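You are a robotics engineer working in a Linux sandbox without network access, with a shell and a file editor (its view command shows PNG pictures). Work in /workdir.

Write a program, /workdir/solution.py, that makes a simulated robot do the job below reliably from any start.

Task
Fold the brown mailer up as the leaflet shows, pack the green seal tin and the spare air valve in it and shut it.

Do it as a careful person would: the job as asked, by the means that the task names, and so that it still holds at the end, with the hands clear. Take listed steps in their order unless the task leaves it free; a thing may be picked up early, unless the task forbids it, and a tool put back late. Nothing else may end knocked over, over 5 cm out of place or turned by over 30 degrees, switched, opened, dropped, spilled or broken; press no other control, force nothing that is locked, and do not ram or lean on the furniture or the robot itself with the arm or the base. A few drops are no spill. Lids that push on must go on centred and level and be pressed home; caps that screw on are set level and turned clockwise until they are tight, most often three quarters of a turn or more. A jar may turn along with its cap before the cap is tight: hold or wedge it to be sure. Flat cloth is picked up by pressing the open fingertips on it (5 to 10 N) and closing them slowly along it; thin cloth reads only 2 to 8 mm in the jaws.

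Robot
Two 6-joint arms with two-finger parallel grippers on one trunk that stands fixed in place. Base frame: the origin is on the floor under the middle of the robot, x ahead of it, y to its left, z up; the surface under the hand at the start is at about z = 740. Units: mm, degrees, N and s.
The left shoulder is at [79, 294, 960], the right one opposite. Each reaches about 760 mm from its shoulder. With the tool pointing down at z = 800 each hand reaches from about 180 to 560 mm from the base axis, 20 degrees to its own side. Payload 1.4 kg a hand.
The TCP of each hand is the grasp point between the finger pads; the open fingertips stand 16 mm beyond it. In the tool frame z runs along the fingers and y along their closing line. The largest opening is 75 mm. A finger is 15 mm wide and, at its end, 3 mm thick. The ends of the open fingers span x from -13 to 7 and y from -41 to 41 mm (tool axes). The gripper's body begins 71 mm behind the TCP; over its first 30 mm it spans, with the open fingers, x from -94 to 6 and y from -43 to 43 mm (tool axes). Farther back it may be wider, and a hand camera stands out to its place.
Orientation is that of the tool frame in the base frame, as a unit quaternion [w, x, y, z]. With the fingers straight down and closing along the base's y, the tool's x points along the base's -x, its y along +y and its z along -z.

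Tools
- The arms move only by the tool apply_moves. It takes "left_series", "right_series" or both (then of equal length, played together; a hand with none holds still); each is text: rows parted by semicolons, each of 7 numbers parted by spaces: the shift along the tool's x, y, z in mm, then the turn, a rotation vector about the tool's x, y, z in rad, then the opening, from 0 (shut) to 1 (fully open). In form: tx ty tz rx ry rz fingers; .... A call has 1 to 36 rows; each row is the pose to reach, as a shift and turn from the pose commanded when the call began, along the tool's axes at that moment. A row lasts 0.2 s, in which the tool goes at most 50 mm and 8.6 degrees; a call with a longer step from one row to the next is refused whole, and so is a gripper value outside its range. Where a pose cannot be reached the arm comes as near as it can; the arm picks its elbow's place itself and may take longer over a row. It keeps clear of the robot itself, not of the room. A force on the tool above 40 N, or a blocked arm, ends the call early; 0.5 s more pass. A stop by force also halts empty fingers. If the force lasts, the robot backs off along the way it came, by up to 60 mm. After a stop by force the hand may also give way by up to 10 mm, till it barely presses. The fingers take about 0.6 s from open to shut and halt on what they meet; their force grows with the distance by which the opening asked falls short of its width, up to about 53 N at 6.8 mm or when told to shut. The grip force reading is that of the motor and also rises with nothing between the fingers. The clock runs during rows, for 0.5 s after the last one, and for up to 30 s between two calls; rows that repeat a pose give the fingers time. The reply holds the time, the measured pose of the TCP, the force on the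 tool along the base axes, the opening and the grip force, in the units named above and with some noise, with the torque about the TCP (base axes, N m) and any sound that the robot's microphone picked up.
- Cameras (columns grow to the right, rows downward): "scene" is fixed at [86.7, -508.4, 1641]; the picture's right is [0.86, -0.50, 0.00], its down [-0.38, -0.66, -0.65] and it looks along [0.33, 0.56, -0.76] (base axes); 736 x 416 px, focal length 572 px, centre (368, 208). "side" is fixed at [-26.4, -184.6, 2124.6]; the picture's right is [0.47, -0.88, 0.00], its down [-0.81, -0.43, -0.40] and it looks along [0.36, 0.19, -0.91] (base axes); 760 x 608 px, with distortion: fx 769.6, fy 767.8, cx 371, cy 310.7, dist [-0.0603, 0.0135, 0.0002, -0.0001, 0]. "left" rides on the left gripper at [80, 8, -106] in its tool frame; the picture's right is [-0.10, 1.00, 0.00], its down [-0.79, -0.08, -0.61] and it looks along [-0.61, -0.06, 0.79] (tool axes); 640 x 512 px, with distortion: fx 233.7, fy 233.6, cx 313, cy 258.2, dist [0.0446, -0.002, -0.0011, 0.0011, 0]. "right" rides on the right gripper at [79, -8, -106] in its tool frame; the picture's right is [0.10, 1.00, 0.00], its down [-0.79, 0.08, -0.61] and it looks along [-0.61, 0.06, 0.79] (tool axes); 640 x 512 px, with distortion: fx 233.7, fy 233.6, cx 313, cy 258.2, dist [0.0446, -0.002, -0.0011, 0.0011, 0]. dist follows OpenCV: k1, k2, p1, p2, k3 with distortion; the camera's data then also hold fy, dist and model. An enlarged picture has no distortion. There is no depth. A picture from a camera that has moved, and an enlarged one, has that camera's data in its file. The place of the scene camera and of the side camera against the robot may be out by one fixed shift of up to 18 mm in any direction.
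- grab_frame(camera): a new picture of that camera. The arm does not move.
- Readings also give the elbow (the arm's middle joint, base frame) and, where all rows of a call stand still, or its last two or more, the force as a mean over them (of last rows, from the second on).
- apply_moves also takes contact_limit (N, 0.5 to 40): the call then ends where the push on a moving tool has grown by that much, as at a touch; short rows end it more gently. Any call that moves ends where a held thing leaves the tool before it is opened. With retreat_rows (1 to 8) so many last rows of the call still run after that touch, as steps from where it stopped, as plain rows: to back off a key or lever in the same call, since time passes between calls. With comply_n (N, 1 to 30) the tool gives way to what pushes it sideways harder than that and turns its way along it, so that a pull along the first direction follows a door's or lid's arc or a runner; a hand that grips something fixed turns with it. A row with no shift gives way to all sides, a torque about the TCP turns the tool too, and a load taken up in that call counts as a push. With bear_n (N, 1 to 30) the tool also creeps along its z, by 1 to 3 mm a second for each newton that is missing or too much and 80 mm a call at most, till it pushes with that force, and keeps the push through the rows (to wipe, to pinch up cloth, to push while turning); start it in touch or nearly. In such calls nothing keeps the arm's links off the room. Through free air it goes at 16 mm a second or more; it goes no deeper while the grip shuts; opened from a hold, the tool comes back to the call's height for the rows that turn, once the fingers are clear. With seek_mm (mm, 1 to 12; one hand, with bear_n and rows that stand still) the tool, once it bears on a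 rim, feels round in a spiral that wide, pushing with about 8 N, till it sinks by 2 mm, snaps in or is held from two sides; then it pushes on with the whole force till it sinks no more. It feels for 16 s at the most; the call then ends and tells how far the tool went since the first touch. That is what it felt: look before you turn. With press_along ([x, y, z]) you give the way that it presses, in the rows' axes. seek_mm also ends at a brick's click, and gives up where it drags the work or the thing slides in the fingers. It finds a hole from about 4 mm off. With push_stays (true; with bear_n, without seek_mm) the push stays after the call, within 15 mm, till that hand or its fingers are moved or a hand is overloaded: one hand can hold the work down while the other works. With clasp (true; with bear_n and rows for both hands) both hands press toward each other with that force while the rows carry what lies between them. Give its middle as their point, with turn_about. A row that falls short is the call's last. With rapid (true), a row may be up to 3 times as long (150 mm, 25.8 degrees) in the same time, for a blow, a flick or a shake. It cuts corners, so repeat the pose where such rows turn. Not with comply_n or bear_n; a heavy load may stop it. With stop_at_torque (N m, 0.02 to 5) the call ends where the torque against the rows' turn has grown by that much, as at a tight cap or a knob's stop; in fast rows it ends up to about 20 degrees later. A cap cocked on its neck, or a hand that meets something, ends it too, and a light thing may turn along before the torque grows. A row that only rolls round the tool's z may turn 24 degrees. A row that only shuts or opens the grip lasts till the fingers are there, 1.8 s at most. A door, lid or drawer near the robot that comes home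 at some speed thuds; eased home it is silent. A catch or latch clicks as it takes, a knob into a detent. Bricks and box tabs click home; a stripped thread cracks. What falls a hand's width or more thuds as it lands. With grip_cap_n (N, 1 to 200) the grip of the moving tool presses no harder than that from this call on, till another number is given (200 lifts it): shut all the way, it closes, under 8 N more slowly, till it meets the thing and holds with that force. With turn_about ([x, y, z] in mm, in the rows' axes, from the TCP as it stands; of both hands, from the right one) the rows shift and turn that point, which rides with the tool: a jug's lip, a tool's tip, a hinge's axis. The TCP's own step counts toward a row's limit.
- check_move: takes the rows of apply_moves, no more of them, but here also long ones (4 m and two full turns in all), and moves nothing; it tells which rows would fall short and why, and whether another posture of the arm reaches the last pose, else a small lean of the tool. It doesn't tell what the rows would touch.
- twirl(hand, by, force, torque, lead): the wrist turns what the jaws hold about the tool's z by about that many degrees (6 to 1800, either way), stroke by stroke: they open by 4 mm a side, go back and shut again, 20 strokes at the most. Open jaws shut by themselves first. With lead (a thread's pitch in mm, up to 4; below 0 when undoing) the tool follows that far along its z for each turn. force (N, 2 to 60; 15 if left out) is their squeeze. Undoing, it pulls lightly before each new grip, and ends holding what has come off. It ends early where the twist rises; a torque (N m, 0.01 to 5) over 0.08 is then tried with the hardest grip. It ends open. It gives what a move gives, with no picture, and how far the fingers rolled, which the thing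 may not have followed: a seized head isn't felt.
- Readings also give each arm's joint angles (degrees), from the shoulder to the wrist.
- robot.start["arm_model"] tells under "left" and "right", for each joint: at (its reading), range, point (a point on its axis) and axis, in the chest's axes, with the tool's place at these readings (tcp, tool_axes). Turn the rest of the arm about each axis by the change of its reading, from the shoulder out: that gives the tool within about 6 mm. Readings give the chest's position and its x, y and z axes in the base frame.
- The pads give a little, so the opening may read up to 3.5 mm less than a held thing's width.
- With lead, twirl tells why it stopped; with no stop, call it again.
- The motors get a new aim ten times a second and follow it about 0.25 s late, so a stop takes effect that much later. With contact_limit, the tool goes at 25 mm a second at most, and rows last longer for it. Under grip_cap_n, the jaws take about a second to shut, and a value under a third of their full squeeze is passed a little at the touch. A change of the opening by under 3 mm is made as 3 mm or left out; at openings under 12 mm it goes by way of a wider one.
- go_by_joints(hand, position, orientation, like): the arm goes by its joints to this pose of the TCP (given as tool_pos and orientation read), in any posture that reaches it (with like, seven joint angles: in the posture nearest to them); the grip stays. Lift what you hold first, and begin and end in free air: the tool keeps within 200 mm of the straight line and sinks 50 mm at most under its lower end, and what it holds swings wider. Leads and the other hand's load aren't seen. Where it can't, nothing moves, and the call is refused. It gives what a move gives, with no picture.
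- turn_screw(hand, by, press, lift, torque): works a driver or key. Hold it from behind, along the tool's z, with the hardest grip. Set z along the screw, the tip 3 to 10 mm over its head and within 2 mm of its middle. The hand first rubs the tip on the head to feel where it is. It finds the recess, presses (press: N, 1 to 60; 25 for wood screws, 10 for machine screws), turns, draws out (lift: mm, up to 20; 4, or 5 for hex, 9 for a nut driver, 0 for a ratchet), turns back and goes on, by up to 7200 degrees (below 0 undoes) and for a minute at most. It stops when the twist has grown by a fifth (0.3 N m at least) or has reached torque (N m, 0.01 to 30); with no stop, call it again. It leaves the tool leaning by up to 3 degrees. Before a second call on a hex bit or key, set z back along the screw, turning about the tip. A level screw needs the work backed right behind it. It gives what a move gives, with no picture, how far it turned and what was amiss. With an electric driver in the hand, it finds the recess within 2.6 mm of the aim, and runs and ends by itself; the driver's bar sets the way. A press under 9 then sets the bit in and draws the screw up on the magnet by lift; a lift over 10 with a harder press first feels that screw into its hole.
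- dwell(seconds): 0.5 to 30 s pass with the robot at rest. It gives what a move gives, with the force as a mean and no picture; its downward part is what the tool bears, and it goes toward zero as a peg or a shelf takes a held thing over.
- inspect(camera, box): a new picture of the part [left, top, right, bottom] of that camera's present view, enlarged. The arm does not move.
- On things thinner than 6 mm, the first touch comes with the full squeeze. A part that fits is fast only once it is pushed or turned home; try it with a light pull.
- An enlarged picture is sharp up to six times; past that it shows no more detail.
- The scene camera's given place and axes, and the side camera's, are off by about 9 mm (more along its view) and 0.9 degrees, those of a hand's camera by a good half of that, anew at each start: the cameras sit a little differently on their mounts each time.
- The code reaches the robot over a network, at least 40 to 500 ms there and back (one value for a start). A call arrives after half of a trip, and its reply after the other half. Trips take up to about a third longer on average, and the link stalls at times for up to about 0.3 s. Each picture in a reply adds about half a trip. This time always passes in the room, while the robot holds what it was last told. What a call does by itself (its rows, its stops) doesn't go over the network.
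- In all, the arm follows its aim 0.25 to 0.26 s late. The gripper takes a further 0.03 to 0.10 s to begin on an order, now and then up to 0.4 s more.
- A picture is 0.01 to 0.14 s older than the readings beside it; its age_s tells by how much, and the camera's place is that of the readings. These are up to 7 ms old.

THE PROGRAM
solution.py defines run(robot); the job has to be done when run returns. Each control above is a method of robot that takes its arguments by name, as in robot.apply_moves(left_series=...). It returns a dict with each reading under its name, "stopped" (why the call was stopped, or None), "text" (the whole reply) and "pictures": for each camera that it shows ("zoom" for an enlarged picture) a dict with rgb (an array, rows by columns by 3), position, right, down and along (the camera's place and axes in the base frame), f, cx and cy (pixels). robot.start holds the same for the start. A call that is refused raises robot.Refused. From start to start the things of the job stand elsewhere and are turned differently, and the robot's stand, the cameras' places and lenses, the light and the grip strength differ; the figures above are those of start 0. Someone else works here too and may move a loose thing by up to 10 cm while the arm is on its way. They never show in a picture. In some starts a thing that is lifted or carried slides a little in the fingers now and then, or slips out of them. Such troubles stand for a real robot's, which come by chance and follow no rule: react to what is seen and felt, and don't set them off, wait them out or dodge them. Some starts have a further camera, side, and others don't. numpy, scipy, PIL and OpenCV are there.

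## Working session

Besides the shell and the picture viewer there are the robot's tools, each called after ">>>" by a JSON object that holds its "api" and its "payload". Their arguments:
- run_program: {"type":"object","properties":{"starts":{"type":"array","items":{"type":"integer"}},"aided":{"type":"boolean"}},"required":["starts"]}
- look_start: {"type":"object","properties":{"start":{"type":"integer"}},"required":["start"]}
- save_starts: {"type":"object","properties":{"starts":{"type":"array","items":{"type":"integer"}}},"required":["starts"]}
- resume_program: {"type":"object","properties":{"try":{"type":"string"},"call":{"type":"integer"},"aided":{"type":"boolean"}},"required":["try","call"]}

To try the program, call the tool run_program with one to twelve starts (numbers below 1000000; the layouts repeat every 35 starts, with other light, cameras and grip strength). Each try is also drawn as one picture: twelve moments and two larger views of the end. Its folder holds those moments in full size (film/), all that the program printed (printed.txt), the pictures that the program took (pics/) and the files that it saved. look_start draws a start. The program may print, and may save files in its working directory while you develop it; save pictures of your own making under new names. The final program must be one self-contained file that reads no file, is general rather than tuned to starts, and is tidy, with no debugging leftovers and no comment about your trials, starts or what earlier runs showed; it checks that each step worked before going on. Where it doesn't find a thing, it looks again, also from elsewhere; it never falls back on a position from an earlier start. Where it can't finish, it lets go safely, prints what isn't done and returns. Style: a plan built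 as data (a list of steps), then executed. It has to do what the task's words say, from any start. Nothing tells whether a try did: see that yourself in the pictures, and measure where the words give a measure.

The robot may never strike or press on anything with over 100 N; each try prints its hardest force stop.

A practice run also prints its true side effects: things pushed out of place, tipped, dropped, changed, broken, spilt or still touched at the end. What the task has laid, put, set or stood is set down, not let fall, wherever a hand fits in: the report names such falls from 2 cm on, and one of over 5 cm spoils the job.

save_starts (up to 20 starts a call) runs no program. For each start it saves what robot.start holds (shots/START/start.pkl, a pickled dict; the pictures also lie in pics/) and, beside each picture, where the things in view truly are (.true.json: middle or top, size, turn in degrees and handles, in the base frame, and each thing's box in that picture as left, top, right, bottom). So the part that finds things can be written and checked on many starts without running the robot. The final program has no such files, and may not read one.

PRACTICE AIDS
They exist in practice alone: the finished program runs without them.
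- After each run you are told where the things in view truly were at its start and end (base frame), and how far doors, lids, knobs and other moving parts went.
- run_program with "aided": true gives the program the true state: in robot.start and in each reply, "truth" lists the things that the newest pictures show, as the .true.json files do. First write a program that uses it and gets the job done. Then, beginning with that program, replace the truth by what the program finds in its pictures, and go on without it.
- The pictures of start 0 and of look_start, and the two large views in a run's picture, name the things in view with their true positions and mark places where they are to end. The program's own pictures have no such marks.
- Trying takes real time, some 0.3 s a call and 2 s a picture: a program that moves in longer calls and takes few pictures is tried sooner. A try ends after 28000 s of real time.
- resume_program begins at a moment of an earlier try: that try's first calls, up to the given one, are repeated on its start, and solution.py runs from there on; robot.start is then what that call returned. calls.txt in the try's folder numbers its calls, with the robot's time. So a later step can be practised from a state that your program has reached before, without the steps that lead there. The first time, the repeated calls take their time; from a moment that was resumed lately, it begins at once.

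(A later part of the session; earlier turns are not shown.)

View /workdir/v/a.png

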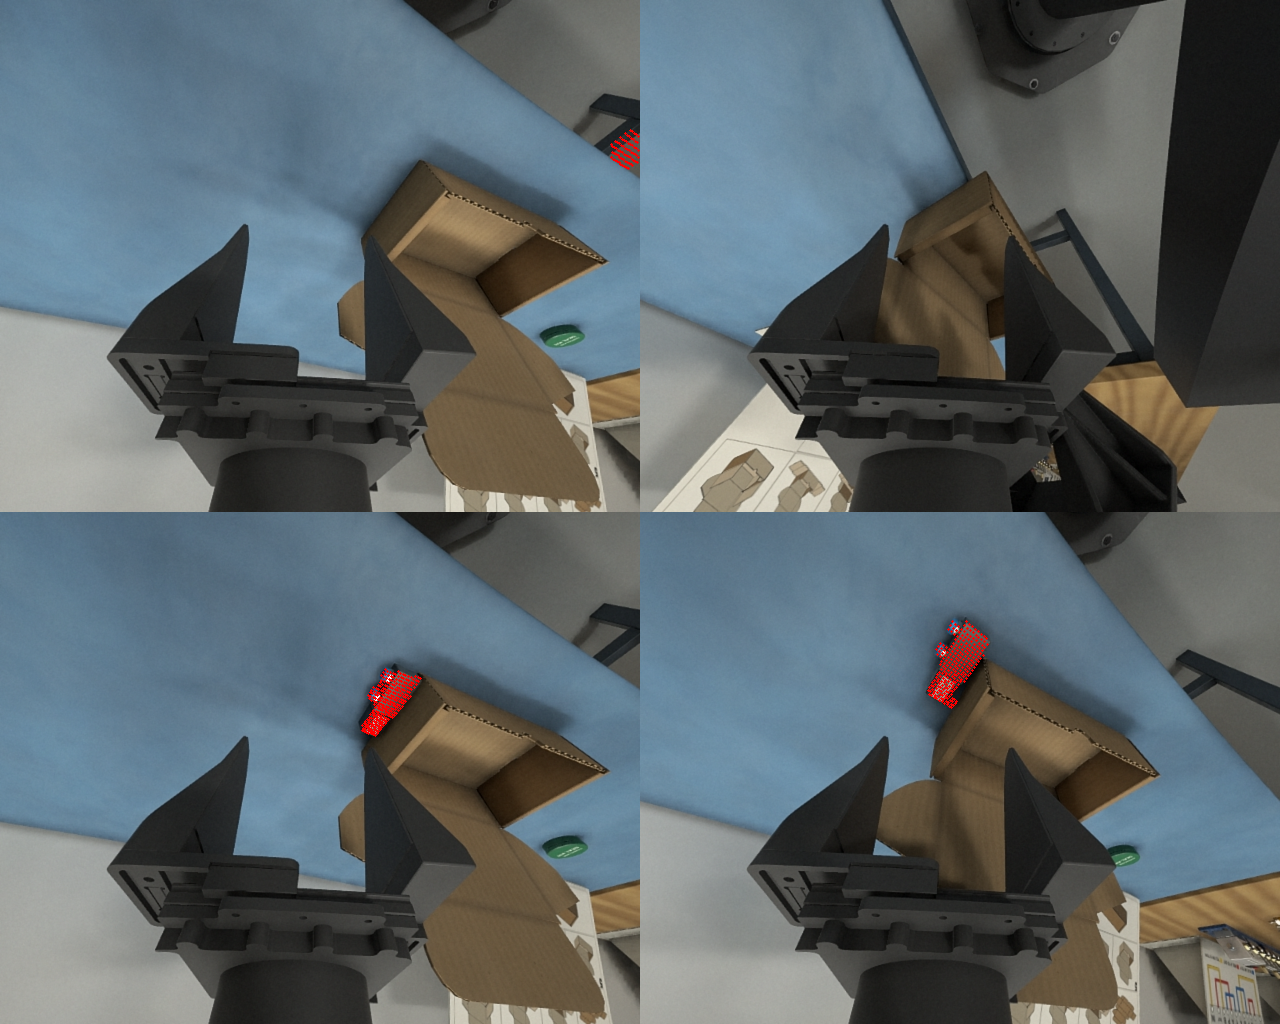

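```bash
cd /workdir; cmp solution.py final_162.py && echo same; wc -l lib/*.py; cat lib/h_job.py
```

```text
same
    89 lib/a_math.py
   269 lib/b_arm.py
   174 lib/c_view.py
   197 lib/d_mailer.py
   129 lib/dev.py
    68 lib/e_eyes.py
   145 lib/f_poses.py
    94 lib/g_room.py
   885 lib/h_job.py
    57 lib/i_plan.py
  2107 total
# ---------------------------------------------------------------- the steps
# Each starts with free hands or with the hold that the step before has left, and raises Failed if its check fails.

CARRIER = {TIN: LEFT, VALVE: RIGHT}
GRIP_WIDTH = {TIN: (47, 56), VALVE: (19, 36)}
GRIP_OFFSET = {TIN: 6, VALVE: 10}
FULL_GRIP = 200
HELD_FRONT = 86
FLAP_CREASING = -28, 108
# Rows of the flap's angle, the fingers' outward lean, their opening and, if given, their push.
SIDE_RAISING = (30, 52, 0), (50, 52, 10), (70, 50, 25), (88, 48, 40)
SIDE_ROLLING = (20, 46, 40, 33), (45, 42, 42, 33), (70, 40, 44, 31), (95, 42, 48, 28)
SIDE_RETAKING = (22, 55, 55, 75), (42, 50, 55, 75), (60, 44, 52, 72), (75, 38, 47, 62), (88, 34, 42, 50)
SIDE_SETTING = (115, 34, 45, 28), (135, 22, 36, 29, 2), (160, 8, 22, 31, 1)


class Job:
    def __init__(self, robot):
        self.body = Body(robot)
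        self.eyes = Eyes(self.body)
        self.move = self.body.move
        self.mailer = self.holder = self.carried = self.room = None
        self.stations, self.seen, self.locked = {}, {}, []
        self.floor = 0.0

    # ---- looking

    def watch(self, *hands):
        """Brings these hands to where they overlook the mailer."""
        away = {hand: pose for hand in hands for pose in [lookout(hand, self.mailer)]
                if np.linalg.norm(pose.tip - self.body.pose(hand).tip) > 30 or self.body.gap(hand) < 70}
        if away:
            self.move(away, step=40, swing=True)
        for hand, pose in away.items():
            if np.linalg.norm(self.body.lag(hand)) > 18:
                self.body.jump(hand, pose)

    def locate(self, *loose, doubt=15):
        """Corrects the mailer's place, which may be so many millimetres out, and its loose creases from both hands' pictures."""
        self.follow()
        views = [self.eyes.look(hand) for hand in HANDS]
        fits = [fit_mailer(views, self.mailer, loose, doubt)]
        if fits[0][1] > 0.07 and doubt >= 15:
            fits.append(fit_mailer(views, search_mailer(views, self.mailer, loose), loose, doubt))
        fitted, misfit = min(fits, key=lambda fit: fit[1])
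        require(misfit < 0.15, "the mailer does not look as it should")
        self.mailer.place, self.mailer.angles = fitted.place, fitted.angles
        if self.holder:
            self.attach(self.holder[0])

    def likeliest(self, crease, *angles):
        """Takes for a crease the one of these angles that both hands' pictures bear out best."""
        m, views = self.mailer, [self.eyes.look(hand) for hand in HANDS]
        m.angles[crease] = max(angles, key=lambda angle: m.changed(np.r_[m.place, angle], [crease]).agreement(views))
        return m.angles[crease]

    def find_blank(self):
        """Finds the flat blank wherever it lies, first from the lookouts, then with the scene camera too."""
        self.watch(*HANDS)
        views = [self.eyes.look(hand) for hand in HANDS]
        for more in ([], ["scene"]):
            maps = [view.from_above(BOARD, 1.0 * view.card - view.table)[0] for view in views + [*map(self.eyes.grab, more)]]
            blank, share = match_blank(sum(maps), np.arange(0, 360, 4))
            if share > 0.9:
                self.mailer.place = blank.place
                return self.locate()
        raise Failed("the blank is not in view")

    def survey(self):
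        """Finds table and blank, and calibrates both arms and their cameras on the blank."""
        body, eyes = self.body, self.eyes
        eyes.sightings = []
        for hand in HANDS:
            body.arms[hand].calibration = np.zeros(len(CALIBRATION_SPREAD))
            body.jump(hand, pointing(vec(320, -220 * SIDE[hand], TABLE + 200), 180, 5))
        self.move({hand: body.aimed(hand).moved(gap=75) for hand in HANDS}, hold=2)
        views = [eyes.look(hand) for hand in HANDS] + [eyes.grab("scene")]
        edge = find_table(views)
        evidence = sum(view.from_above(BOARD, 1.0 * view.card - view.table)[0] for view in views)
        self.mailer, share = match_blank(evidence, np.arange(0, 360, 4))
        require(share > 0.6, "the blank is not in view")
        self.watch(*HANDS)
        for hand in HANDS:
            mounted = False
            for pose in calibration_tour(hand, *self.mailer.place[:2]):
                self.move({hand: pose}, step=40, swing=True, hold=1)
                view = eyes.look(hand)
                mounted = mounted or eyes.find_mount(hand, view)
                eyes.sight_blank(hand, view, self.mailer)
            self.watch(hand)
        for hand in HANDS:
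            view = eyes.look(hand)
            eyes.sight_blank(hand, view, self.mailer)
            misses = [miss for miss, sighting in zip(eyes.miss, eyes.sightings) if sighting[0] == hand]
            require(sum(miss < 3 for miss in misses) >= max(6, len(misses) - 1), "the pictures of the blank disagree")
            views.append(view)
        for name in CARRIER:
            found = Sighting.best(find_thing(view, name) for view in views)
            self.seen[name] = [found.centre] if found else []
        self.plan_stations(edge)

    def plan_stations(self, edge):
        for y, height in ((240, 170), (330, 210)):
            self.move({LEFT: pointing(vec(365, y, TABLE + height), 180, 28, 75)}, step=40, swing=True)
            leaflet = find_leaflet(self.eyes.look(LEFT), edge)
            if leaflet:
                self.room = Room(self.body.arms, edge, *leaflet)
                self.stations = {name: self.room.station(name) for name in STATIONS}
                return
        raise Failed("the leaflet is not in view")

    # ---- holding the mailer

    def attach(self, hand):
        pose = self.body.pose(hand)
        self.holder = hand, self.mailer.local(pose.tip), self.mailer.axes.T @ pose.R

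    def holds(self, hand):
        return self.holder is not None and self.holder[0] == hand

    def follow(self):
        """Takes the mailer's place from the hand that holds it."""
        if self.holder:
            (hand, tip, axes), m = self.holder, self.mailer
            pose = self.body.pose(hand)
            m.place[2] = wrap(heading(pose.R[:, 1]) - heading(axes[:, 1]))
            m.place[:2] = (pose.tip - m.axes @ tip)[:2]

    def stands_at(self, station):
        off = self.mailer.place - self.stations[station]
        return np.linalg.norm(off[:2]) < 20 and abs(wrap(off[2])) < 5

    def carry(self, station, lift=20):
        """Sets the held mailer down where the next step can reach it, and leans on it a little."""
        self.follow()
        (hand, tip, axes), start = self.holder, self.mailer.place
        way = self.stations[station] - start
        way[2] = wrap(way[2])

        def at(part, height, press=0):
            m = Mailer(start + part * way)
            return Pose(m.point(tip) + height * UP, m.axes @ axes, push=(0, 0, -press))

        parts = 0, 0.25, 0.5, 0.75, 1
        self.watch(OTHER[hand])
        self.move({hand: [at(part, lift) for part in parts] + [at(1, 10)],
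                   OTHER[hand]: [lookout(OTHER[hand], Mailer(start + part * way)) for part in parts]}, step=20)
        self.move({hand: [at(1, 1), at(1, 1, 5)]}, step=4)
        require(self.body.gap(hand) > 1, "the mailer has slipped")
        self.locate()

    def bring(self, station, *loose):
        """Moves the finished tray, unless it stands well where it is."""
        self.watch(*HANDS)
        self.locate(*loose)
        if not self.stands_at(station) and self.room.spare(station, self.mailer.place).min() < 25:
            self.hold_tray()
            self.carry(station, 10)
            self.release_front()
            self.watch(LEFT)
            self.locate(*loose)

    def present(self, hand):
        """Has the other hand hold the box where this one can work on its own side."""
        if self.holder and not self.stands_at(hand):
            self.carry(hand)
        (self.hold_side if OTHER[hand] in self.locked else self.hold_front)(OTHER[hand])
        if not self.stands_at(hand):
            self.carry(hand)

    def hold_front(self, hand):
        if self.holds(hand):
            return
        self.release_front()
        m = self.mailer
        self.watch(*HANDS)
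        self.locate("back")
        angle = m.angles["front"]
        self.move({hand: front_grip(m, hand, angle, 50, up=100)}, step=35, swing=True)
        self.move({hand: front_grip(m, hand, angle, 50)}, step=15)
        self.body.settle(hand)
        self.move({hand: front_grip(m, hand, angle, 0)}, hold=2, grip_cap_n=FULL_GRIP)
        require(1 < self.body.gap(hand) < 5, "the front wall is not in the jaws")
        self.move({hand: front_grip(m, hand, HELD_FRONT, press=9)}, step=10)
        m.angles["front"] = HELD_FRONT
        self.attach(hand)
        self.locate()

    def release_front(self, angle=88):
        if self.holder:
            self.follow()
            (hand, _, _), m, self.holder = self.holder, self.mailer, None
            lean = about(m.axes[:, 0], m.angles["front"] - angle)
            pose = self.body.pose(hand).turned(m.point(FRONT_CREASE), lean)
            m.angles["front"] = angle
            self.move({hand: pose}, step=10)
            self.move({hand: pose.moved(gap=36)}, hold=1)
            self.move({hand: [pose.moved(lean @ m.axes @ (x * SIDE[hand], y, z)) for x, y, z in ((12, 0, 35), (35, -25, 80))]}, step=25)

    def hold_tray(self):
        m = self.mailer
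        self.move({LEFT: tray_grip(m, 40, away=55)}, step=30, swing=True)
        self.move({LEFT: tray_grip(m, 40)}, step=15)
        self.body.settle(LEFT)
        self.move({LEFT: tray_grip(m, 0)}, hold=3, grip_cap_n=FULL_GRIP)
        require(1 < self.body.gap(LEFT) < 5, "the front wall is not in the jaws")
        self.move({LEFT: tray_grip(m, press=7)}, step=5)
        self.attach(LEFT)

    def hold_side(self, hand):
        """Takes hold of a locked side wall."""
        if self.holds(hand):
            return
        m = self.mailer
        self.watch(*HANDS)
        self.locate()
        self.move({hand: side_grip(m, hand, 100, 30, y=-56)}, step=30, swing=True)
        self.move({hand: side_grip(m, hand, 36, 30)}, step=12, grip_cap_n=FULL_GRIP)
        self.body.settle(hand)
        self.move({hand: side_grip(m, hand, 36)}, hold=3, grip_cap_n=25)
        require(5 < self.body.gap(hand) < 14, "the side wall is not in the jaws")
        self.move({hand: side_grip(m, hand, 36, press=6)}, step=5)
        self.attach(hand)

    def release_side(self, hand):
        self.follow()
        self.holder, pose = None, self.body.pose(hand)
        self.move({hand: [pose, pose.moved(gap=30)]}, step=10, hold=2, grip_cap_n=FULL_GRIP)
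        self.move({hand: pose.moved(self.mailer.axes @ (0, -20, 70))}, step=20)

    def let_go(self):
        """Lowers what is carried just over the table, opens both hands and draws them back along their fingers."""
        carrier, self.carried = self.carried, None
        if carrier and self.body.pose(carrier).tip[2] < TABLE + 55:
            pose = self.body.pose(carrier)
            self.move({carrier: Pose(vec(*pose.tip[:2], TABLE + 11), pose.R)}, step=8)
        self.follow()
        hands, self.holder = sorted(HANDS, key=lambda hand: self.body.arms[hand].push[2], reverse=True), None
        for hand in hands:
            pose = self.body.pose(hand)
            if pose.tip[2] < TABLE + 230:
                self.move({hand: pose}, step=10)
                self.move({hand: pose.moved(gap=min(75, self.body.gap(hand) + 20))}, hold=2, grip_cap_n=FULL_GRIP)
                self.move({hand: pose.moved(25 * UP - 55 * pose.R[:, 2])}, step=15)

    # ---- the loose things

    def find(self, name):
        """Looks for a thing from above: where it was last seen, then all over its side of the table."""
        hand = CARRIER[name]
        spots = [(self.room.edge + x, -SIDE[hand] * y) for y in (300, 170, 450) for x in (80, 200, 330)]
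        for spot in self.seen[name] + spots:
            for _ in range(3):
                toward = heading(self.body.arms[hand].shoulder[:2] - spot)
                poses = [pointing(vec(*spot, TABLE + 110) + level(toward) * (2 * lean - 30), toward, lean, 75)
                         for lean in (5, 10, 0, 15, -5, -10, *range(20, 75, 5))]
                pose = max(poses, key=lambda each: min(self.room.clearance(hand, each), 30))
                if self.room.clearance(hand, pose) < 0:
                    break
                self.move({hand: pose}, step=40, swing=True)
                found = find_thing(self.eyes.look(hand), name)
                if not found:
                    break
                close, spot = np.linalg.norm(found.centre - spot) < 50, found.centre
                if close and found.whole:
                    self.seen[name] = [spot]
                    return found.centre, found.yaw
        raise Failed(f"the {name} is not in view")

    def best_grasp(self, name, centre, yaw, leans):
        """The camera's heading and the lean with which the thing can be taken; None if it is out of reach."""
        def spare(grasp):
            return min(self.room.clearance(CARRIER[name], pointing(vec(*centre, TABLE + height), *grasp)) for height in (9, 70))

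        cameras = np.arange(90, 271, 15) if name == TIN else (yaw, yaw + 180)
        grasp = max(((camera, lean) for camera in cameras for lean in leans),
                    key=lambda each: min(spare(each), 35) - abs(each[1] - PACKING_LEAN) / 10 - 2 * cos(each[0]))
        return grasp if spare(grasp) > 12 else None

    def pull_nearer(self, name, centre):
        """Presses a fingertip on a thing that lies too far away to be gripped, and draws it toward the robot."""
        hand = CARRIER[name]
        toward, goal = heading(self.body.arms[hand].shoulder[:2] - centre), centre + 130 * unit(self.parking(name) - centre)

        def at(lean, place, height, press=0):
            axes = frame(-level(toward) * sin(lean) - UP * cos(lean), level(toward + 90 * SIDE[hand]))
            return Pose(vec(*place, TABLE + height), axes, 0, push=(0, 0, -press))

        leans = [lean for lean in (45, 55, 62, 68)
                 if all(self.room.clearance(hand, at(lean, place, 20)) > 15 for place in (centre, goal))]
        require(leans, f"the {name} is out of reach")
        self.move({hand: at(leans[0], centre, 90)}, step=30, swing=True)
        self.move({hand: at(leans[0], centre, 38)}, step=10)
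        self.body.settle(hand)
        stroke = (centre, 24), (centre, 19, 6), (goal, 19, 6), (goal, 22), (goal, 100)
        self.move({hand: [at(leans[0], *row) for row in stroke]}, step=8)
        self.seen[name] = [goal]

    def pick(self, name, leans):
        """Takes a thing off the table; gives the lean of the grasp."""
< truncated lines 314-613 >
...ELD_FRONT, "back": 57, "left front ear": -9, "right front ear": -9})
        self.locate("back")
        self.attach(hand)
        self.carry(LEFT, 30)

    def fold_ears(self, hand):
        m = self.mailer
        self.present(hand)

        def front(angle, radius=37, height=36, force=0):
            return ear_pusher(m, hand, -1, angle, np.interp(angle, (0, 90), (12, 0)), 0, radius, height, force)

        def back_from_behind(angle):
            forward = np.interp(angle, (0, 60), (10, 25))
            return ear_pusher(m, hand, 1, angle, forward, -95, 22 + 6 * sin(angle), 22 + 10 * sin(angle), 3.5)

        def back(angle, radius=31, force=0):
            return ear_pusher(m, hand, 1, angle, np.interp(angle, (20, 90), (38, 21)), 9, radius, 28, force)

        self.move({hand: front(-25, height=90)}, step=35, swing=True)
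        self.move({hand: [front(-25)] + [front(angle, force=2) for angle in range(0, 141, 20)] + [front(168, force=4)]}, step=12)
        self.body.wait(5)
        self.move({hand: [front(130), front(100), front(65), front(55, 70, 70)]}, step=20)
        m.angles[hand + " front ear"] = 95
        self.follow()
        self.move({hand: [leaning(m, hand, (x, y, 22), 48, 10, -90) for x, y in ((185, 20), (170, 92), (112, 92))]}, step=20)
        self.move({hand: [back_from_behind(angle) for angle in range(0, 91, 18)]}, step=12)
        self.follow()
        self.move({hand: [leaning(m, hand, (165, 15, 40), 48, 30, -95), leaning(m, hand, (150, 48, 30), 48, 38, 5)]
                   + [back(angle, force=2.5) for angle in range(22, 163, 20)] + [back(180, force=4.5)]}, step=12)
        self.body.wait(7)
        self.move({hand: [back(135, 26), back(100, 24), leaning(m, hand, (150, 20, 70), 48, 21, 10)]}, step=20)
        m.angles[hand + " back ear"] = 92
        self.watch(hand)
        self.locate()

    def pinch_ears(self, hand, y, height, back=90):
        """Shuts the jaws on what stands of the ears at this spot."""
        m = self.mailer
        self.move({hand: ear_grip(m, hand, y - 10, 90, 44, back=back)}, step=30, swing=True)
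        self.move({hand: ear_grip(m, hand, y, height, 44, back=back)}, step=12, grip_cap_n=FULL_GRIP)
        self.move({hand: ear_grip(m, hand, y, height, 16, back=back)}, hold=1)
        self.body.settle(hand)
        self.move({hand: ear_grip(m, hand, y, height, back=back)}, hold=3)
        require(1 < self.body.gap(hand) < 5, "the ear is not in the jaws")

    def square_walls(self, hand):
        """One hand draws the back wall upright by its ear; the other pinches both its ears, which holds both walls upright."""
        m, other = self.mailer, OTHER[hand]
        self.present(hand)
        back = m.angles["back"]
        self.pinch_ears(hand, 20, 38, back)
        self.move({hand: [ear_grip(m, hand, 20, 38, back=angle, press=2) for angle in np.linspace(back, 88, 4)[1:]]}, step=5)
        m.angles["back"] = 87
        self.release_front()
        self.attach(hand)
        self.watch(other)
        for _ in range(3):
            self.locate("back")
            short = 87 - m.angles["back"]
            if abs(short) < 1.3:
                break
            self.move({hand: self.body.aimed(hand).turned(m.point(BACK_CREASE), about(m.axes[:, 0], short), push=(0, 0, -2))}, step=5)
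            self.attach(hand)
        self.pinch_ears(other, 9, 26)
        self.move({other: self.body.pose(other).moved(push=(0, 0, -3))}, step=5)
        self.release_side(hand)
        self.attach(other)
        self.watch(hand)
        self.locate("back")
        require(m.angles["back"] > 84, "the back wall is not upright")

    def raise_side(self, hand):
        """Lifts the box to get a fingertip under the side flap, and pushes the flap upright."""
        m, other = self.mailer, OTHER[hand]
        if not self.holder:
            self.watch(*HANDS)
            self.locate("back", hand + " outer")
            if not self.locked:
                self.square_walls(hand)
        self.present(hand)
        held = self.body.aimed(other)
        self.move({hand: straddle(m, hand, 250, 70, 52), other: held.moved(42 * UP)}, step=30, swing=True)
        self.move({hand: straddle(m, hand, 240, 12, 52)}, step=15)
        self.body.settle(hand)
        self.move({hand: straddle(m, hand, 200, 12, 52)}, step=10)
        self.move({hand: side_raiser(m, hand, 11, 52, 0, 1), other: held.moved(10 * UP)}, step=7)
        self.move({hand: side_raiser(m, hand, 15, 52, 0, 1), other: held}, step=3)
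        self.move({hand: [side_raiser(m, hand, *row) for row in SIDE_RAISING]}, step=10)
        require(self.body.gap(other) > 1, "the mailer has slipped")
        require(self.likeliest(hand + " outer", 0, 40, 85) == 85, "the side flap has not come up")

    def roll_side(self, hand):
        """Rolls the inner wall of the raised side over the ears."""
        m = self.mailer
        self.move({hand: [side_roller(m, hand, *row) for row in SIDE_ROLLING]}, step=7)
        m.angles.update({hand + " outer": 89, hand + " top": 90, hand + " inner": 12, hand + " front ear": 89, hand + " back ear": 89})
        with suppress(Failed):
            self.locate()

    def retake_side(self, hand):
        """Lets a side that has not locked spring open, and rolls it over the ears again."""
        m = self.mailer
        self.move({hand: self.body.aimed(hand).moved(m.axes @ (0, -42, 75))}, step=20)
        m.angles.update({hand + " outer": 42, hand + " top": 43, hand + " inner": 68})
        self.watch(hand)
        self.locate("back", hand + " outer")
        if not self.locked:
            self.straighten_walls(hand)
        self.move({hand: side_retaker(m, hand, 26, 125, 55, 75)}, step=30, swing=True, grip_cap_n=FULL_GRIP)
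        self.move({hand: [side_retaker(m, hand, *row) for row in SIDE_RETAKING] + [side_roller(m, hand, *SIDE_ROLLING[-1])]}, step=7)

    def straighten_walls(self, hand):
        """Draws the front wall upright while the other hand, with a slack pinch on its ears, does so for the back wall."""
        m, body, other = self.mailer, self.body, OTHER[hand]
        clear_of_front = front_grip(m, hand, 85, 36, up=100, x=42)
        self.move({hand: clear_of_front}, step=35, swing=True)
        self.move({hand: front_grip(m, hand, 85, 36, up=38, x=30)}, step=15)
        body.settle(hand)
        self.move({hand: front_grip(m, hand, 85, 0, up=38, x=30)}, hold=2, grip_cap_n=FULL_GRIP)
        require(1 < body.gap(hand) < 5, "the front wall is not in the jaws")
        self.move({other: body.aimed(other)}, hold=3, grip_cap_n=4)
        upright = about(m.axes[:, 0], max(0, 87.5 - m.angles["back"]))
        self.move({hand: front_grip(m, hand, 90, press=6, up=38, x=30),
                   other: body.aimed(other).turned(m.point(BACK_CREASE), upright, push=(0, 0, -3))}, step=2, hold=3)
        self.move({other: body.aimed(other)}, hold=3, grip_cap_n=FULL_GRIP)
        self.move({hand: [body.pose(hand), body.pose(hand).moved(gap=36)]}, hold=2)
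        self.move({hand: clear_of_front}, step=15)
        m.angles["front"] = 88
        self.watch(hand)
        self.locate("back")

    def stroke_side(self, hand, clicks):
        """Squeezes the inner wall against the outer one and strokes it down in a slackening grip, till a new click is heard."""
        m, body = self.mailer, self.body

        def grip(height, gap=0, press=0):
            return side_grip(m, hand, height, gap, press, 30, -12)

        for _ in range(5):
            self.move({hand: grip(31, 20)}, step=5, hold=1, grip_cap_n=FULL_GRIP)
            self.move({hand: grip(35)}, step=2, hold=3)
            if body.gap(hand) < 12:
                break
        require(6 < body.gap(hand) < 12, "the inner wall does not come up to the outer one")
        height = 32
        for squeeze in (16, 10, 7, 4):
            if body.clicks == clicks:
                height -= np.clip((28 - body.force(hand)[2]) / 4, 0, 4)
                self.move({hand: grip(height, press=7)}, step=1.5, hold=3, grip_cap_n=squeeze)

    def open_on_side(self, hand):
        self.move({hand: self.body.pose(hand).moved(gap=max(30, self.body.gap(hand)))}, hold=3, grip_cap_n=FULL_GRIP)

    def lock_side(self, hand):
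        """Rolls the raised side in and clicks it home. Its tab finds the slot only while the front and back walls stand upright."""
        m, clicks = self.mailer, self.body.clicks
        for roll in (self.roll_side, *3 * [self.retake_side]):
            try:
                roll(hand)
                for row in SIDE_SETTING:
                    self.move({hand: side_roller(m, hand, *row)}, step=4)
                for _ in range(2):
                    if self.body.clicks == clicks:
                        self.stroke_side(hand, clicks)
                        self.open_on_side(hand)
            except Failed as trouble:
                print(f"locking the {hand} side: {trouble}")
                with suppress(Failed):
                    self.open_on_side(hand)
            if self.body.clicks > clicks:
                break
        else:
            raise Failed("the side wall's tab has not clicked")
        m.angles.update({"front": 89, "back": 90, hand + " outer": 90, hand + " top": 85, hand + " inner": 95})
        self.locked.append(hand)

    def hold_lid(self, hand):
        """Pinches lid and flap together at their crease, and leans on the box through them."""
        m = self.mailer
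        self.bring("wings", "lid")
        self.move({hand: lid_grip(m, hand, 0, 50, 100, 45, 36)}, step=30, swing=True)
        self.move({hand: lid_grip(m, hand, 0, -8, 55, 35, 36)}, step=15)
        self.body.settle(hand)
        self.move({hand: lid_grip(m, hand, 0, -8, 55, 35, 0)}, hold=3, grip_cap_n=FULL_GRIP)
        require(1 < self.body.gap(hand) < 5, "the lid is not in the jaws")
        self.move({hand: lid_grip(m, hand, 0, -8, 55, 35, press=7)}, step=5)
        self.attach(hand)

    def fold_wing(self, hand):
        m, other = self.mailer, OTHER[hand]
        self.hold_lid(other)
        self.move({hand: wing_pusher(m, hand, 0, 90, 28)}, step=30, swing=True)
        self.follow()
        self.move({hand: wing_pusher(m, hand, 0, behind=28)}, step=15)
        self.move({hand: [wing_pusher(m, hand, angle, force=3) for angle in range(0, 161, 20)]}, step=10)
        self.body.wait(5)
        self.move({hand: [wing_pusher(m, hand, angle) for angle in (130, 100, 70)] + [wing_pusher(m, hand, 50, 80)]}, step=15)
        self.follow()
        self.holder = None
        self.move({other: lid_grip(m, other, 0, -8, 55, 35)}, step=5)
        self.move({other: lid_grip(m, other, 0, -8, 55, 35, 30)}, hold=2)
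        self.move({other: [lid_grip(m, other, 0, 50, 100, 45), lid_grip(m, other, 0, 40, 170, 45)]}, step=25)
        self.watch(*HANDS)
        require(self.likeliest(hand + " wing", 0, 15, 92) == 92, "the wing has sprung back")

    def fold_flap(self, hand):
        """Creases the tuck flap and bends the lid back for it, while the left hand keeps the box from sliding and tipping."""
        m = self.mailer
        self.bring("flap", "lid", "flap")
        self.hold_tray()

        def grip(lid, flap, gap=None, press=0, up=24, x=30):
            return lid_grip(m, hand, flap, up, x, 30, gap, press, lid)

        start = vec(m.angles["lid"], max(m.angles["flap"], 0))
        self.move({hand: grip(*start, 36, up=65, x=70)}, step=30, swing=True)
        self.move({hand: grip(*start, 36)}, step=15)
        self.body.settle(hand)
        self.move({hand: grip(*start, 0)}, hold=3, grip_cap_n=FULL_GRIP)
        require(1 < self.body.gap(hand) < 5, "the flap is not in the jaws")
        self.move({hand: [grip(*angles, press=3) for angles in np.linspace(start, FLAP_CREASING, 7)]}, step=10)
        self.body.wait(3)
        self.move({hand: [grip(-14, 90, press=2), grip(0, 72)]}, step=10)
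        self.move({hand: grip(0, 72, 24)}, hold=2)
        self.move({hand: grip(0, 72, up=80, x=62)}, step=20)
        self.release_front()
        m.angles.update(lid=0, flap=70)
        self.watch(*HANDS)
        self.locate("lid", "flap")
        require(m.angles["flap"] > 45 + max(m.angles["lid"], 0), "the flap springs back too far")

    def tuck_flap(self, hand):
        """Wedges lid and flap in the jaws, and swings them down till the flap is behind the front wall.

        The lid is kept upright while the flap is bent: pressed on while it leans, it shoves the box away.
        """
        m, body = self.mailer, self.body
        m.angles.update(lid=min(m.angles["lid"], 30), flap=min(m.angles["flap"], 80))
        self.bring("flap", "lid", "flap")
        lid, flap = m.angles["lid"], m.angles["flap"]
        self.move({hand: roof_grip(m, hand, lid, flap, 52, above=25)}, step=25, swing=True)
        self.move({hand: roof_grip(m, hand, lid, flap, 52, above=4)}, step=10)
        body.settle(hand)
        self.move({hand: [roof_grip(m, hand, max(lid, row[0]), *row[1:], press=4)
                          for row in ((0, 88, 48), (1, 105, 44), (4, 122))]}, step=6)
        m.angles.update(lid=14, flap=115)
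        for enough in (111, 109, 107, 107):
            self.move({hand: body.aimed(hand).moved(gap=body.gap(hand) - 4, push=(0, 0, -4))}, hold=2)
            self.locate("lid", "flap")
            if m.angles["flap"] > enough:
                break
            require(m.angles["lid"] < lid + 42, "the lid gives way before the flap is bent")
            self.move({hand: roof_grip(m, hand, max(lid, m.angles["lid"] - 12), 124, press=5)}, step=4)
            m.angles["flap"] = 116
        else:
            raise Failed("the flap does not bend far enough to pass the front wall")
        pose, hinge, lid, gap = body.pose(hand), m.point(LID_CREASE), m.angles["lid"], body.gap(hand)
        self.move({hand: [pose.turned(hinge, about(m.axes[:, 0], angle - lid), push=(0, 0, -3))
                          for angle in np.linspace(lid, 66, 6)[1:]]}, step=6)
        self.move({hand: [lid_pusher(m, hand, *row) for row in (
            (71, (66 - lid) / 2, gap, 3), (75, 5, gap + 2, 3), (82, 0, 44, 4), (90, 0, 48, 6))]}, step=5, hold=2)
        self.move({hand: body.aimed(hand).moved(60 * UP)}, step=15)
        m.angles.update(lid=84, flap=90)
        self.watch(hand)
        self.locate("lid", "flap")
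        require(m.angles["lid"] > 70 and m.angles["flap"] > 80, "the flap is not behind the front wall")

    def press_lid(self, hand):
        m = self.mailer
        self.watch(*HANDS)
        self.locate("lid")

        def at(height, press=0):
            return m.tool(hand, (0, -25, height), (-0.4, 0.2, -1), (1, -1, 0), 0, (0, 0, -press))

        self.move({hand: at(125)}, step=25, swing=True)
        self.move({hand: [at(68, 2), at(64, 5)]}, step=6, hold=2)
        self.move({hand: at(130)}, step=15)
        m.angles.update(lid=90, flap=89)
        self.watch(hand)
        self.body.wait(3)
        self.locate("lid")
        require(m.angles["lid"] > LID_SHUT - 2, "the lid does not stay shut")
```

```bash
cd /workdir; cat lib/g_room.py; cat lib/i_plan.py
```

```text
# ---------------------------------------------------------------- where to work

STAND_FRONT, STAND_TOP, COLUMN_RADIUS = 150, 860, 62
HAND_BALLS = vec((80, 0, -122, 20), (-75, 40, -65, 25), (-75, -40, -65, 25), (-15, 40, -65, 22), (-15, -40, -65, 22), (0, 0, 5, 12))
WALLS_UP = {"front": 90, "back": 60}
BOXED = {"front": 90, "back": 90,
         **{f"{hand} {part}": 90 for hand in HANDS for part in ("front ear", "back ear", "outer", "top", "inner")}}


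def blank_poses(m):
    return {LEFT: [lifter(m, -130, 5, 45), lifter_on_arc(m, 20, 150, 65, lean=10), lifter_on_arc(m, 12, 182, 18, gap=70),
                   lifter_on_arc(m, 36, pitch=37, gap=70), lifter(m, -180, 150, 10),
                   lifter_on_arc(m, 45, 105, 55, lean=15), lifter_on_arc(m, 133, 66, 12, lean=15)],
            RIGHT: [back_pin(m, 3), back_pin(m, 130, y=150, lean=25),
                    front_grip(m, RIGHT, 80, up=100, tipped=80), front_grip(m, RIGHT, 147)]}


def holding_poses(m, hand):
    return [front_grip(m, hand, 91), front_grip(m, hand, 78), ear_grip(m, hand, 10, 17) if hand == LEFT else side_grip(m, hand, 36)]


def side_poses(m, hand):
    return [leaning(m, hand, (170, 92, 22), 48, 10, -90), leaning(m, hand, (150, 48, 30), 48, 38, 5),
            ear_pusher(m, hand, -1, 0, 12, 0, 37, 36), ear_pusher(m, hand, -1, 140, 0, 0, 37, 36),
            ear_pusher(m, hand, 1, 145, 21, 9, 31, 28), straddle(m, hand, 250, 70, 52), straddle(m, hand, 240, 14, 52),
            side_raiser(m, hand, 88, 48, 40), side_grip(m, hand, 100, 30, y=-56)]


def wing_poses(m, hand):
    return [wing_pusher(m, hand, 0, 90, 28), wing_pusher(m, hand, 0), wing_pusher(m, hand, 160),
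            lid_grip(m, hand, 0, -8, 55, 35), lid_grip(m, hand, 0, 50, 100, 45),
            packer(m, hand, 30, -30, 92), packer(m, hand, 30, -7, 11), over_box(m, hand, -20, -18, 125, 0)]


# Name -> (the place wished for, the least distance from the table's edge, the mailer's shape, the hands' farthest poses).
STATIONS = {
    "blank": ((410, -45, 183), 85, {}, blank_poses),
    LEFT: ((415, -130, -89), 80, WALLS_UP, lambda m: {LEFT: side_poses(m, LEFT), RIGHT: holding_poses(m, RIGHT)}),
    RIGHT: ((415, -5, -90), 80, WALLS_UP,
            lambda m: {RIGHT: side_poses(m, RIGHT) + [ear_grip(m, RIGHT, 9, 90, 44, back=60)], LEFT: holding_poses(m, LEFT)}),
    "wings": ((415, -5, -89), 80, BOXED, lambda m: {hand: wing_poses(m, hand) for hand in HANDS}),
    "flap": ((435, -35, -108), 80, BOXED,
             lambda m: {RIGHT: [lid_grip(m, RIGHT, 80, 24, 30, 30), lid_grip(m, RIGHT, 108, 24, 30, 30, lid=-28),
                                roof_grip(m, RIGHT, 0, 72, 52, above=25)], LEFT: [tray_grip(m)]}),
}


class Room:
    """What the arms have to mind: the table's edge, the leaflet, the robot's stand and their own limits."""

    def __init__(self, arms, edge, corner, facing):
        self.arms, self.edge, self.corner = arms, edge, corner
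        self.leaflet_axes = about(UP, facing) @ about((0, 1, 0), LEAFLET_LEAN)

    def leaflet_gap(self, points):
        depth, along, up = ((points - self.corner) @ self.leaflet_axes).T
        return np.linalg.norm([np.minimum(depth, 0), np.minimum(along, 0), np.maximum(up - LEAFLET_HEIGHT, 0)], axis=0) - np.maximum(
            np.minimum(depth, along), 0)

    def clearance(self, hand, pose):
        """Millimetres that the hand and wrist have to spare at this pose; a degree in a joint counts for 2.5."""
        arm = self.arms[hand]
        q = arm.solve(pose.p, pose.R)
        (_, _, forearm, wrist), _ = arm.chain(q)
        housing = wrist - 60 * (level(q[0]) * cos(q[1:4].sum()) - UP * sin(q[1:4].sum()))
        balls = np.r_[pose.p + HAND_BALLS[:, :3] @ pose.R.T, [wrist, housing, forearm]]
        radii = np.r_[HAND_BALLS[:, 3], 30, 35, 42]
        stand = np.minimum(np.maximum(balls[:, 0] - STAND_FRONT - 10, balls[:, 2] - STAND_TOP),
                           np.linalg.norm((balls - arm.shoulder)[:, :2], axis=1) - COLUMN_RADIUS)
        joints = 2.5 * min((q - JOINT_LOW).min(), (JOINT_HIGH - q).min())
        stretch = 2 * (UPPER_ARM + FOREARM) * (1 - cos((q[2] - ELBOW_BEND) / 2))
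        return min(joints, stretch, (self.leaflet_gap(balls) - radii).min(), 2 * (stand - radii)[:len(HAND_BALLS)].min())

    def spare(self, name, place):
        """The clearances of the mailer and the hands when it stands here for the work of this station."""
        _, inset, angles, poses = STATIONS[name]
        m = Mailer(place, angles)
        hands = [self.clearance(hand, pose) for hand, each in poses(m).items() for pose in each]
        rim = m.outline()[0]
        return vec(*hands, self.leaflet_gap(rim).min() + 10,
                   10 + 2 * (rim[:, 0].min() - STAND_FRONT), 40 + 2 * (place[0] - self.edge - inset))

    def station(self, name):
        """The place nearest to the wished one that leaves enough to spare."""
        wish = vec(*STATIONS[name][0])

        def shortfalls(place):
            return np.r_[np.maximum(40 - self.spare(name, place), 0), (place - wish) * (0.15, 0.08, 0.5)]

        starts = [wish + (x, y, yaw) for x in (0, -45) for y in (0, -110, 45) for yaw in (0, 6)]
        start = min(starts, key=lambda place: np.linalg.norm(shortfalls(place)))
        return least_squares(shortfalls, start, x_scale=(20, 20, 4), max_nfev=12).x


# ---------------------------------------------------------------- the plan

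@dataclass
class Step:
    name: str
    action: object
    arguments: tuple = ()
    tries: int = 3


PLAN = [
    Step("find the blank and calibrate", Job.survey),
    Step("make room: the valve", Job.clear, (VALVE,), 5),
    Step("make room: the tin", Job.clear, (TIN,), 5),
    Step("turn the blank", Job.turn_blank),
    Step("raise the back wall", Job.raise_back),
    Step("raise the front wall", Job.raise_front),
    Step("fold the left ears in", Job.fold_ears, (LEFT,)),
    Step("fold the right ears in", Job.fold_ears, (RIGHT,)),
    Step("hold both walls upright", Job.square_walls, (RIGHT,)),
    Step("raise the right side", Job.raise_side, (RIGHT,), 4),
    Step("roll the right side in and lock it", Job.lock_side, (RIGHT,), 1),
    Step("let go of the half-locked tray", Job.let_go),
    Step("raise the left side", Job.raise_side, (LEFT,), 4),
    Step("roll the left side in and lock it", Job.lock_side, (LEFT,), 1),
    Step("let go of the finished tray", Job.let_go),
    Step("pack the valve", Job.pack, (VALVE, 33), 5),
    Step("pack the tin", Job.pack, (TIN, 25), 5),
    Step("fold the right wing", Job.fold_wing, (RIGHT,)),
    Step("fold the left wing", Job.fold_wing, (LEFT,)),
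    Step("fold the tuck flap", Job.fold_flap, (RIGHT,)),
    Step("tuck the flap in", Job.tuck_flap, (RIGHT,)),
    Step("press the lid home", Job.press_lid, (RIGHT,)),
]


def carry_out(step, job, refusal):
    for _ in range(step.tries):
        try:
            step.action(job, *step.arguments)
            return True
        except (Failed, refusal) as trouble:
            print(f"{step.name}: {trouble}")
        try:
            job.let_go()
        except (Failed, refusal) as trouble:
            print(f"letting go: {trouble}")
    return False


def run(robot):
    job = Job(robot)
    for number, step in enumerate(PLAN):
        if not carry_out(step, job, robot.Refused):
            print("Not done:", "; ".join(rest.name for rest in PLAN[number:]))
            return
    print("The mailer is folded, packed and shut.")
```

```bash
cd /workdir; sed -n 305,470p lib/h_job.py
```

```text
            if grasp is None:
                self.pull_nearer(name, centre)
                continue

            def at(height, gap=None):
                return pointing(vec(*centre, TABLE + height) + GRIP_OFFSET[name] * level(grasp[0]), *grasp, gap)

            self.move({hand: at(60, 75)}, step=30, swing=True, grip_cap_n=FULL_GRIP)
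            self.body.settle(hand)
            found = find_thing(self.eyes.look(hand), name)
            if (found and found.whole and np.linalg.norm(found.centre - centre) < 15
                    and (name == TIN or abs(sin(found.yaw - yaw)) < 0.25)):
                centre = found.centre
                self.move({hand: at(28)}, step=15)
                self.body.settle(hand)
                self.move({hand: at(8)}, step=8)
                self.move({hand: at(8, 0)}, hold=3, grip_cap_n=25)
                self.require_held(name)
                self.move({hand: at(40)}, step=15)
                self.carried = hand
                return grasp[1]
        raise Failed(f"the {name} can't be taken")

    def require_held(self, name):
        low, high = GRIP_WIDTH[name]
        require(low < self.body.gap(CARRIER[name]) < high, f"the {name} is not in the jaws")

    def ferry(self, name, goal):
        """Carries the held thing to this pose; the hand turns on the way, or where it has more room."""
        hand, start = CARRIER[name], self.body.aimed(CARRIER[name])

        def tightness(way):
            poses = [self.body.arms[hand].true_pose(q) for q, *_ in self.body.rows({hand: way}, 30, False)[hand]]
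            return sum(max(0, 20 - self.room.clearance(hand, Pose(p + R @ TIP, R))) ** 2 for p, R in poses)

        spots = start.tip, start.tip + 80 * X_AXIS, vec(*self.parking(name), start.tip[2])
        ways = [[goal]] + [[Pose(spot, start.R), Pose(spot, goal.R), goal] for spot in spots]
        self.move({hand: min(ways, key=tightness)}, step=20)
        self.seen[name].insert(0, self.body.pose(hand).tip[:2])
        require(np.linalg.norm(self.body.lag(hand)) < 25, f"the {name} can't be carried there")

    def set_down(self, name, pose):
        """Lowers the held thing from a little above this pose till it stands, and opens."""
        hand = CARRIER[name]
        self.require_held(name)
        self.move({hand: [pose.moved(3 * UP), pose.moved(push=(0, 0, -1.5))]}, step=8, hold=1)
        self.move({hand: pose.moved(gap=self.body.gap(hand) + 9)}, hold=2, grip_cap_n=FULL_GRIP)
        self.carried = None

    def lane(self):
        """The limits to the right and left of what the mailer and the low hands sweep over."""
        y = {name: place[1] for name, place in self.stations.items()}
        return (min(y[LEFT] - 270, y[RIGHT] - 380, y["blank"] - 340, self.pivot()[1] - BLANK_RADIUS - 50),
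                max(y[RIGHT] + 270, y[LEFT] + 370))

    def in_the_way(self, place):
        """Whether the mailer would meet a thing here while it is slid, turned and folded."""
        m, (right, left) = self.mailer, self.lane()
        rim, way = m.outline()[0][:, :2], (self.pivot() - m.point(BLANK_MIDDLE))[:2]
        now, *later = (np.linalg.norm(rim + part * way - place, axis=1).min() for part in np.linspace(0, 1, 12))
        return right < place[1] < left or now < 32 or min(later) < min(now, 53)

    def parking(self, name, lean=PACKING_LEAN):
        """A free place beside the lane from which the thing can be packed."""
        hand = CARRIER[name]
        limit = self.lane()[hand == LEFT]
        spots = [vec(max(self.room.edge + 70, x), limit - SIDE[hand] * y) for y in range(25, 275, 25) for x in (390, 355, 320)]

        def merit(spot):
            spare = min(self.room.clearance(hand, pointing(vec(*spot, TABLE + height), 180, each))
                        for height in (8, 60) for each in (lean, PACKING_LEAN))
            return min(spare, 35) - 100 * self.in_the_way(spot + (0, 15 * SIDE[hand]))

        return max(spots, key=merit)

    def clear(self, name):
        """Puts a thing aside, unless it lies out of the way and within reach."""
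        hand = CARRIER[name]
        centre, yaw = self.find(name)
        if self.in_the_way(centre) or self.best_grasp(name, centre, yaw, [PACKING_LEAN]) is None:
            lean = self.pick(name, range(-14, 50, 10))
            spot = self.parking(name, lean)
            pose = pointing(vec(*spot, TABLE + 8) + GRIP_OFFSET[name] * level(180), 180, lean)
            self.ferry(name, pose.moved(32 * UP))
            self.set_down(name, pose)
            self.move({hand: pose.moved(70 * UP)}, step=20)
            self.seen[name] = [spot]
            require(not self.in_the_way(self.find(name)[0]), f"the {name} is still in the way")
        self.watch(hand)

    def look_into_box(self, name):
        """The outline of a thing that lies in the box, in the mailer's frame; None if it isn't there."""
        hand, m, outline = CARRIER[name], self.mailer, None
        self.move({hand: over_box(m, hand, 60, -60, 135, 0)}, step=30, swing=True)
        for x in (0, 30, -25):
            self.move({hand: over_box(m, hand, x, -18, 125, 0)}, step=30)
            found = find_thing(self.eyes.look(hand), name)
            if found and found.whole and (abs(m.local(vec(*found.centre, TABLE))) < (85, 50, 1)).all():
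                outline = m.local(np.c_[found.outline, np.full(len(found.outline), TABLE)])
                break
        self.move({hand: over_box(m, hand, 40, -50, 135, 0)}, step=30)
        return outline

    def put_in(self, name, x):
        hand, m = CARRIER[name], self.mailer
        self.watch(hand)
        self.pick(name, [PACKING_LEAN])

        def at(y, height, aside=0):
            return packer(m, hand, x + aside, y, height)

        beside = max((-30, -15, 0, 15, 30), key=lambda y: min(self.room.clearance(hand, at(y, 40, 160)), 30))
        self.ferry(name, at(beside, 40, 160))
        self.locate()
        self.require_held(name)
        self.move({hand: [at(beside, 90, 140), at(-25, 90), at(-10, 84), at(-7, 30)]}, step=20)
        self.body.settle(hand)
        self.set_down(name, at(-7, 11))
        self.move({hand: [at(-10, 50), at(-45, 120)]}, step=15)

    def pack(self, name, x):
        """Lays a thing in the box, and sees that it leaves room for the tuck flap."""
        hand, m = CARRIER[name], self.mailer
        self.bring("wings")
        if self.look_into_box(name) is None:
            self.put_in(name, x)
        for _ in range(3):
            outline = self.look_into_box(name)
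            require(outline is not None, f"the {name} is not in the box")
            (x, y, _), short = outline.mean(0), -37 - outline[:, 1].min()
            if short < 5:
                return self.watch(hand)
            start, end = max(y, -24), max(y, -24) + short + 7
            stroke = (start, 80, 0), (start, 26, 0), (start, 21, 4), (end, 21, 4), (end, 80, 0)
            self.move({hand: [over_box(m, hand, SIDE[hand] * x, y, height, 0, press) for y, height, press in stroke]}, step=10)
        raise Failed(f"the {name} lies too near the front wall")

    # ---- folding

    def pivot(self):
        """Where the blank's middle can lie while it turns clear of the leaflet."""
        middle = Mailer(self.stations["blank"]).point(BLANK_MIDDLE)
        while self.room.leaflet_gap(middle[None])[0] < BLANK_RADIUS + 15:
            middle[1] -= 10
        return middle

    def slider(self, hand, start, end):
        """The most upright fingers that reach both ends of a stroke; None if none do."""
        toward = heading(self.body.arms[hand].shoulder - (start + end) / 2)
        for lean in (0, 4, 8, 12, 16):
            axes = frame(-level(toward) * sin(lean) - UP * cos(lean), level(180 + 10 * SIDE[hand]))
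            if all(self.room.clearance(hand, Pose(point + height * UP, axes)) > 10 for point in (start, end) for height in (0, 30)):
                return axes

    def stroke_blank(self, shift, angle):
        """Presses both fingertips on the blank and slides it; where only one reaches, that one draws it along."""
        middle, parts = self.mailer.point(BLANK_MIDDLE), np.linspace(0, 1, 9)
        tracks = {hand: [middle + part * shift + 95 * level((part - 0.5) * angle - 90 * SIDE[hand]) for part in parts]
                  for hand in HANDS}
        axes = {hand: self.slider(hand, track[0], track[-1]) for hand, track in tracks.items()}
        if any(each is None for each in axes.values()):
            track = [middle + 80 * unit(shift) + part * shift for part in parts]
            hand = LEFT if track[4][1] > 0 else RIGHT
            tracks, axes = {hand: track}, {hand: self.slider(hand, track[0], track[-1])}
            require(axes[hand] is not None, "the blank is out of reach")
```

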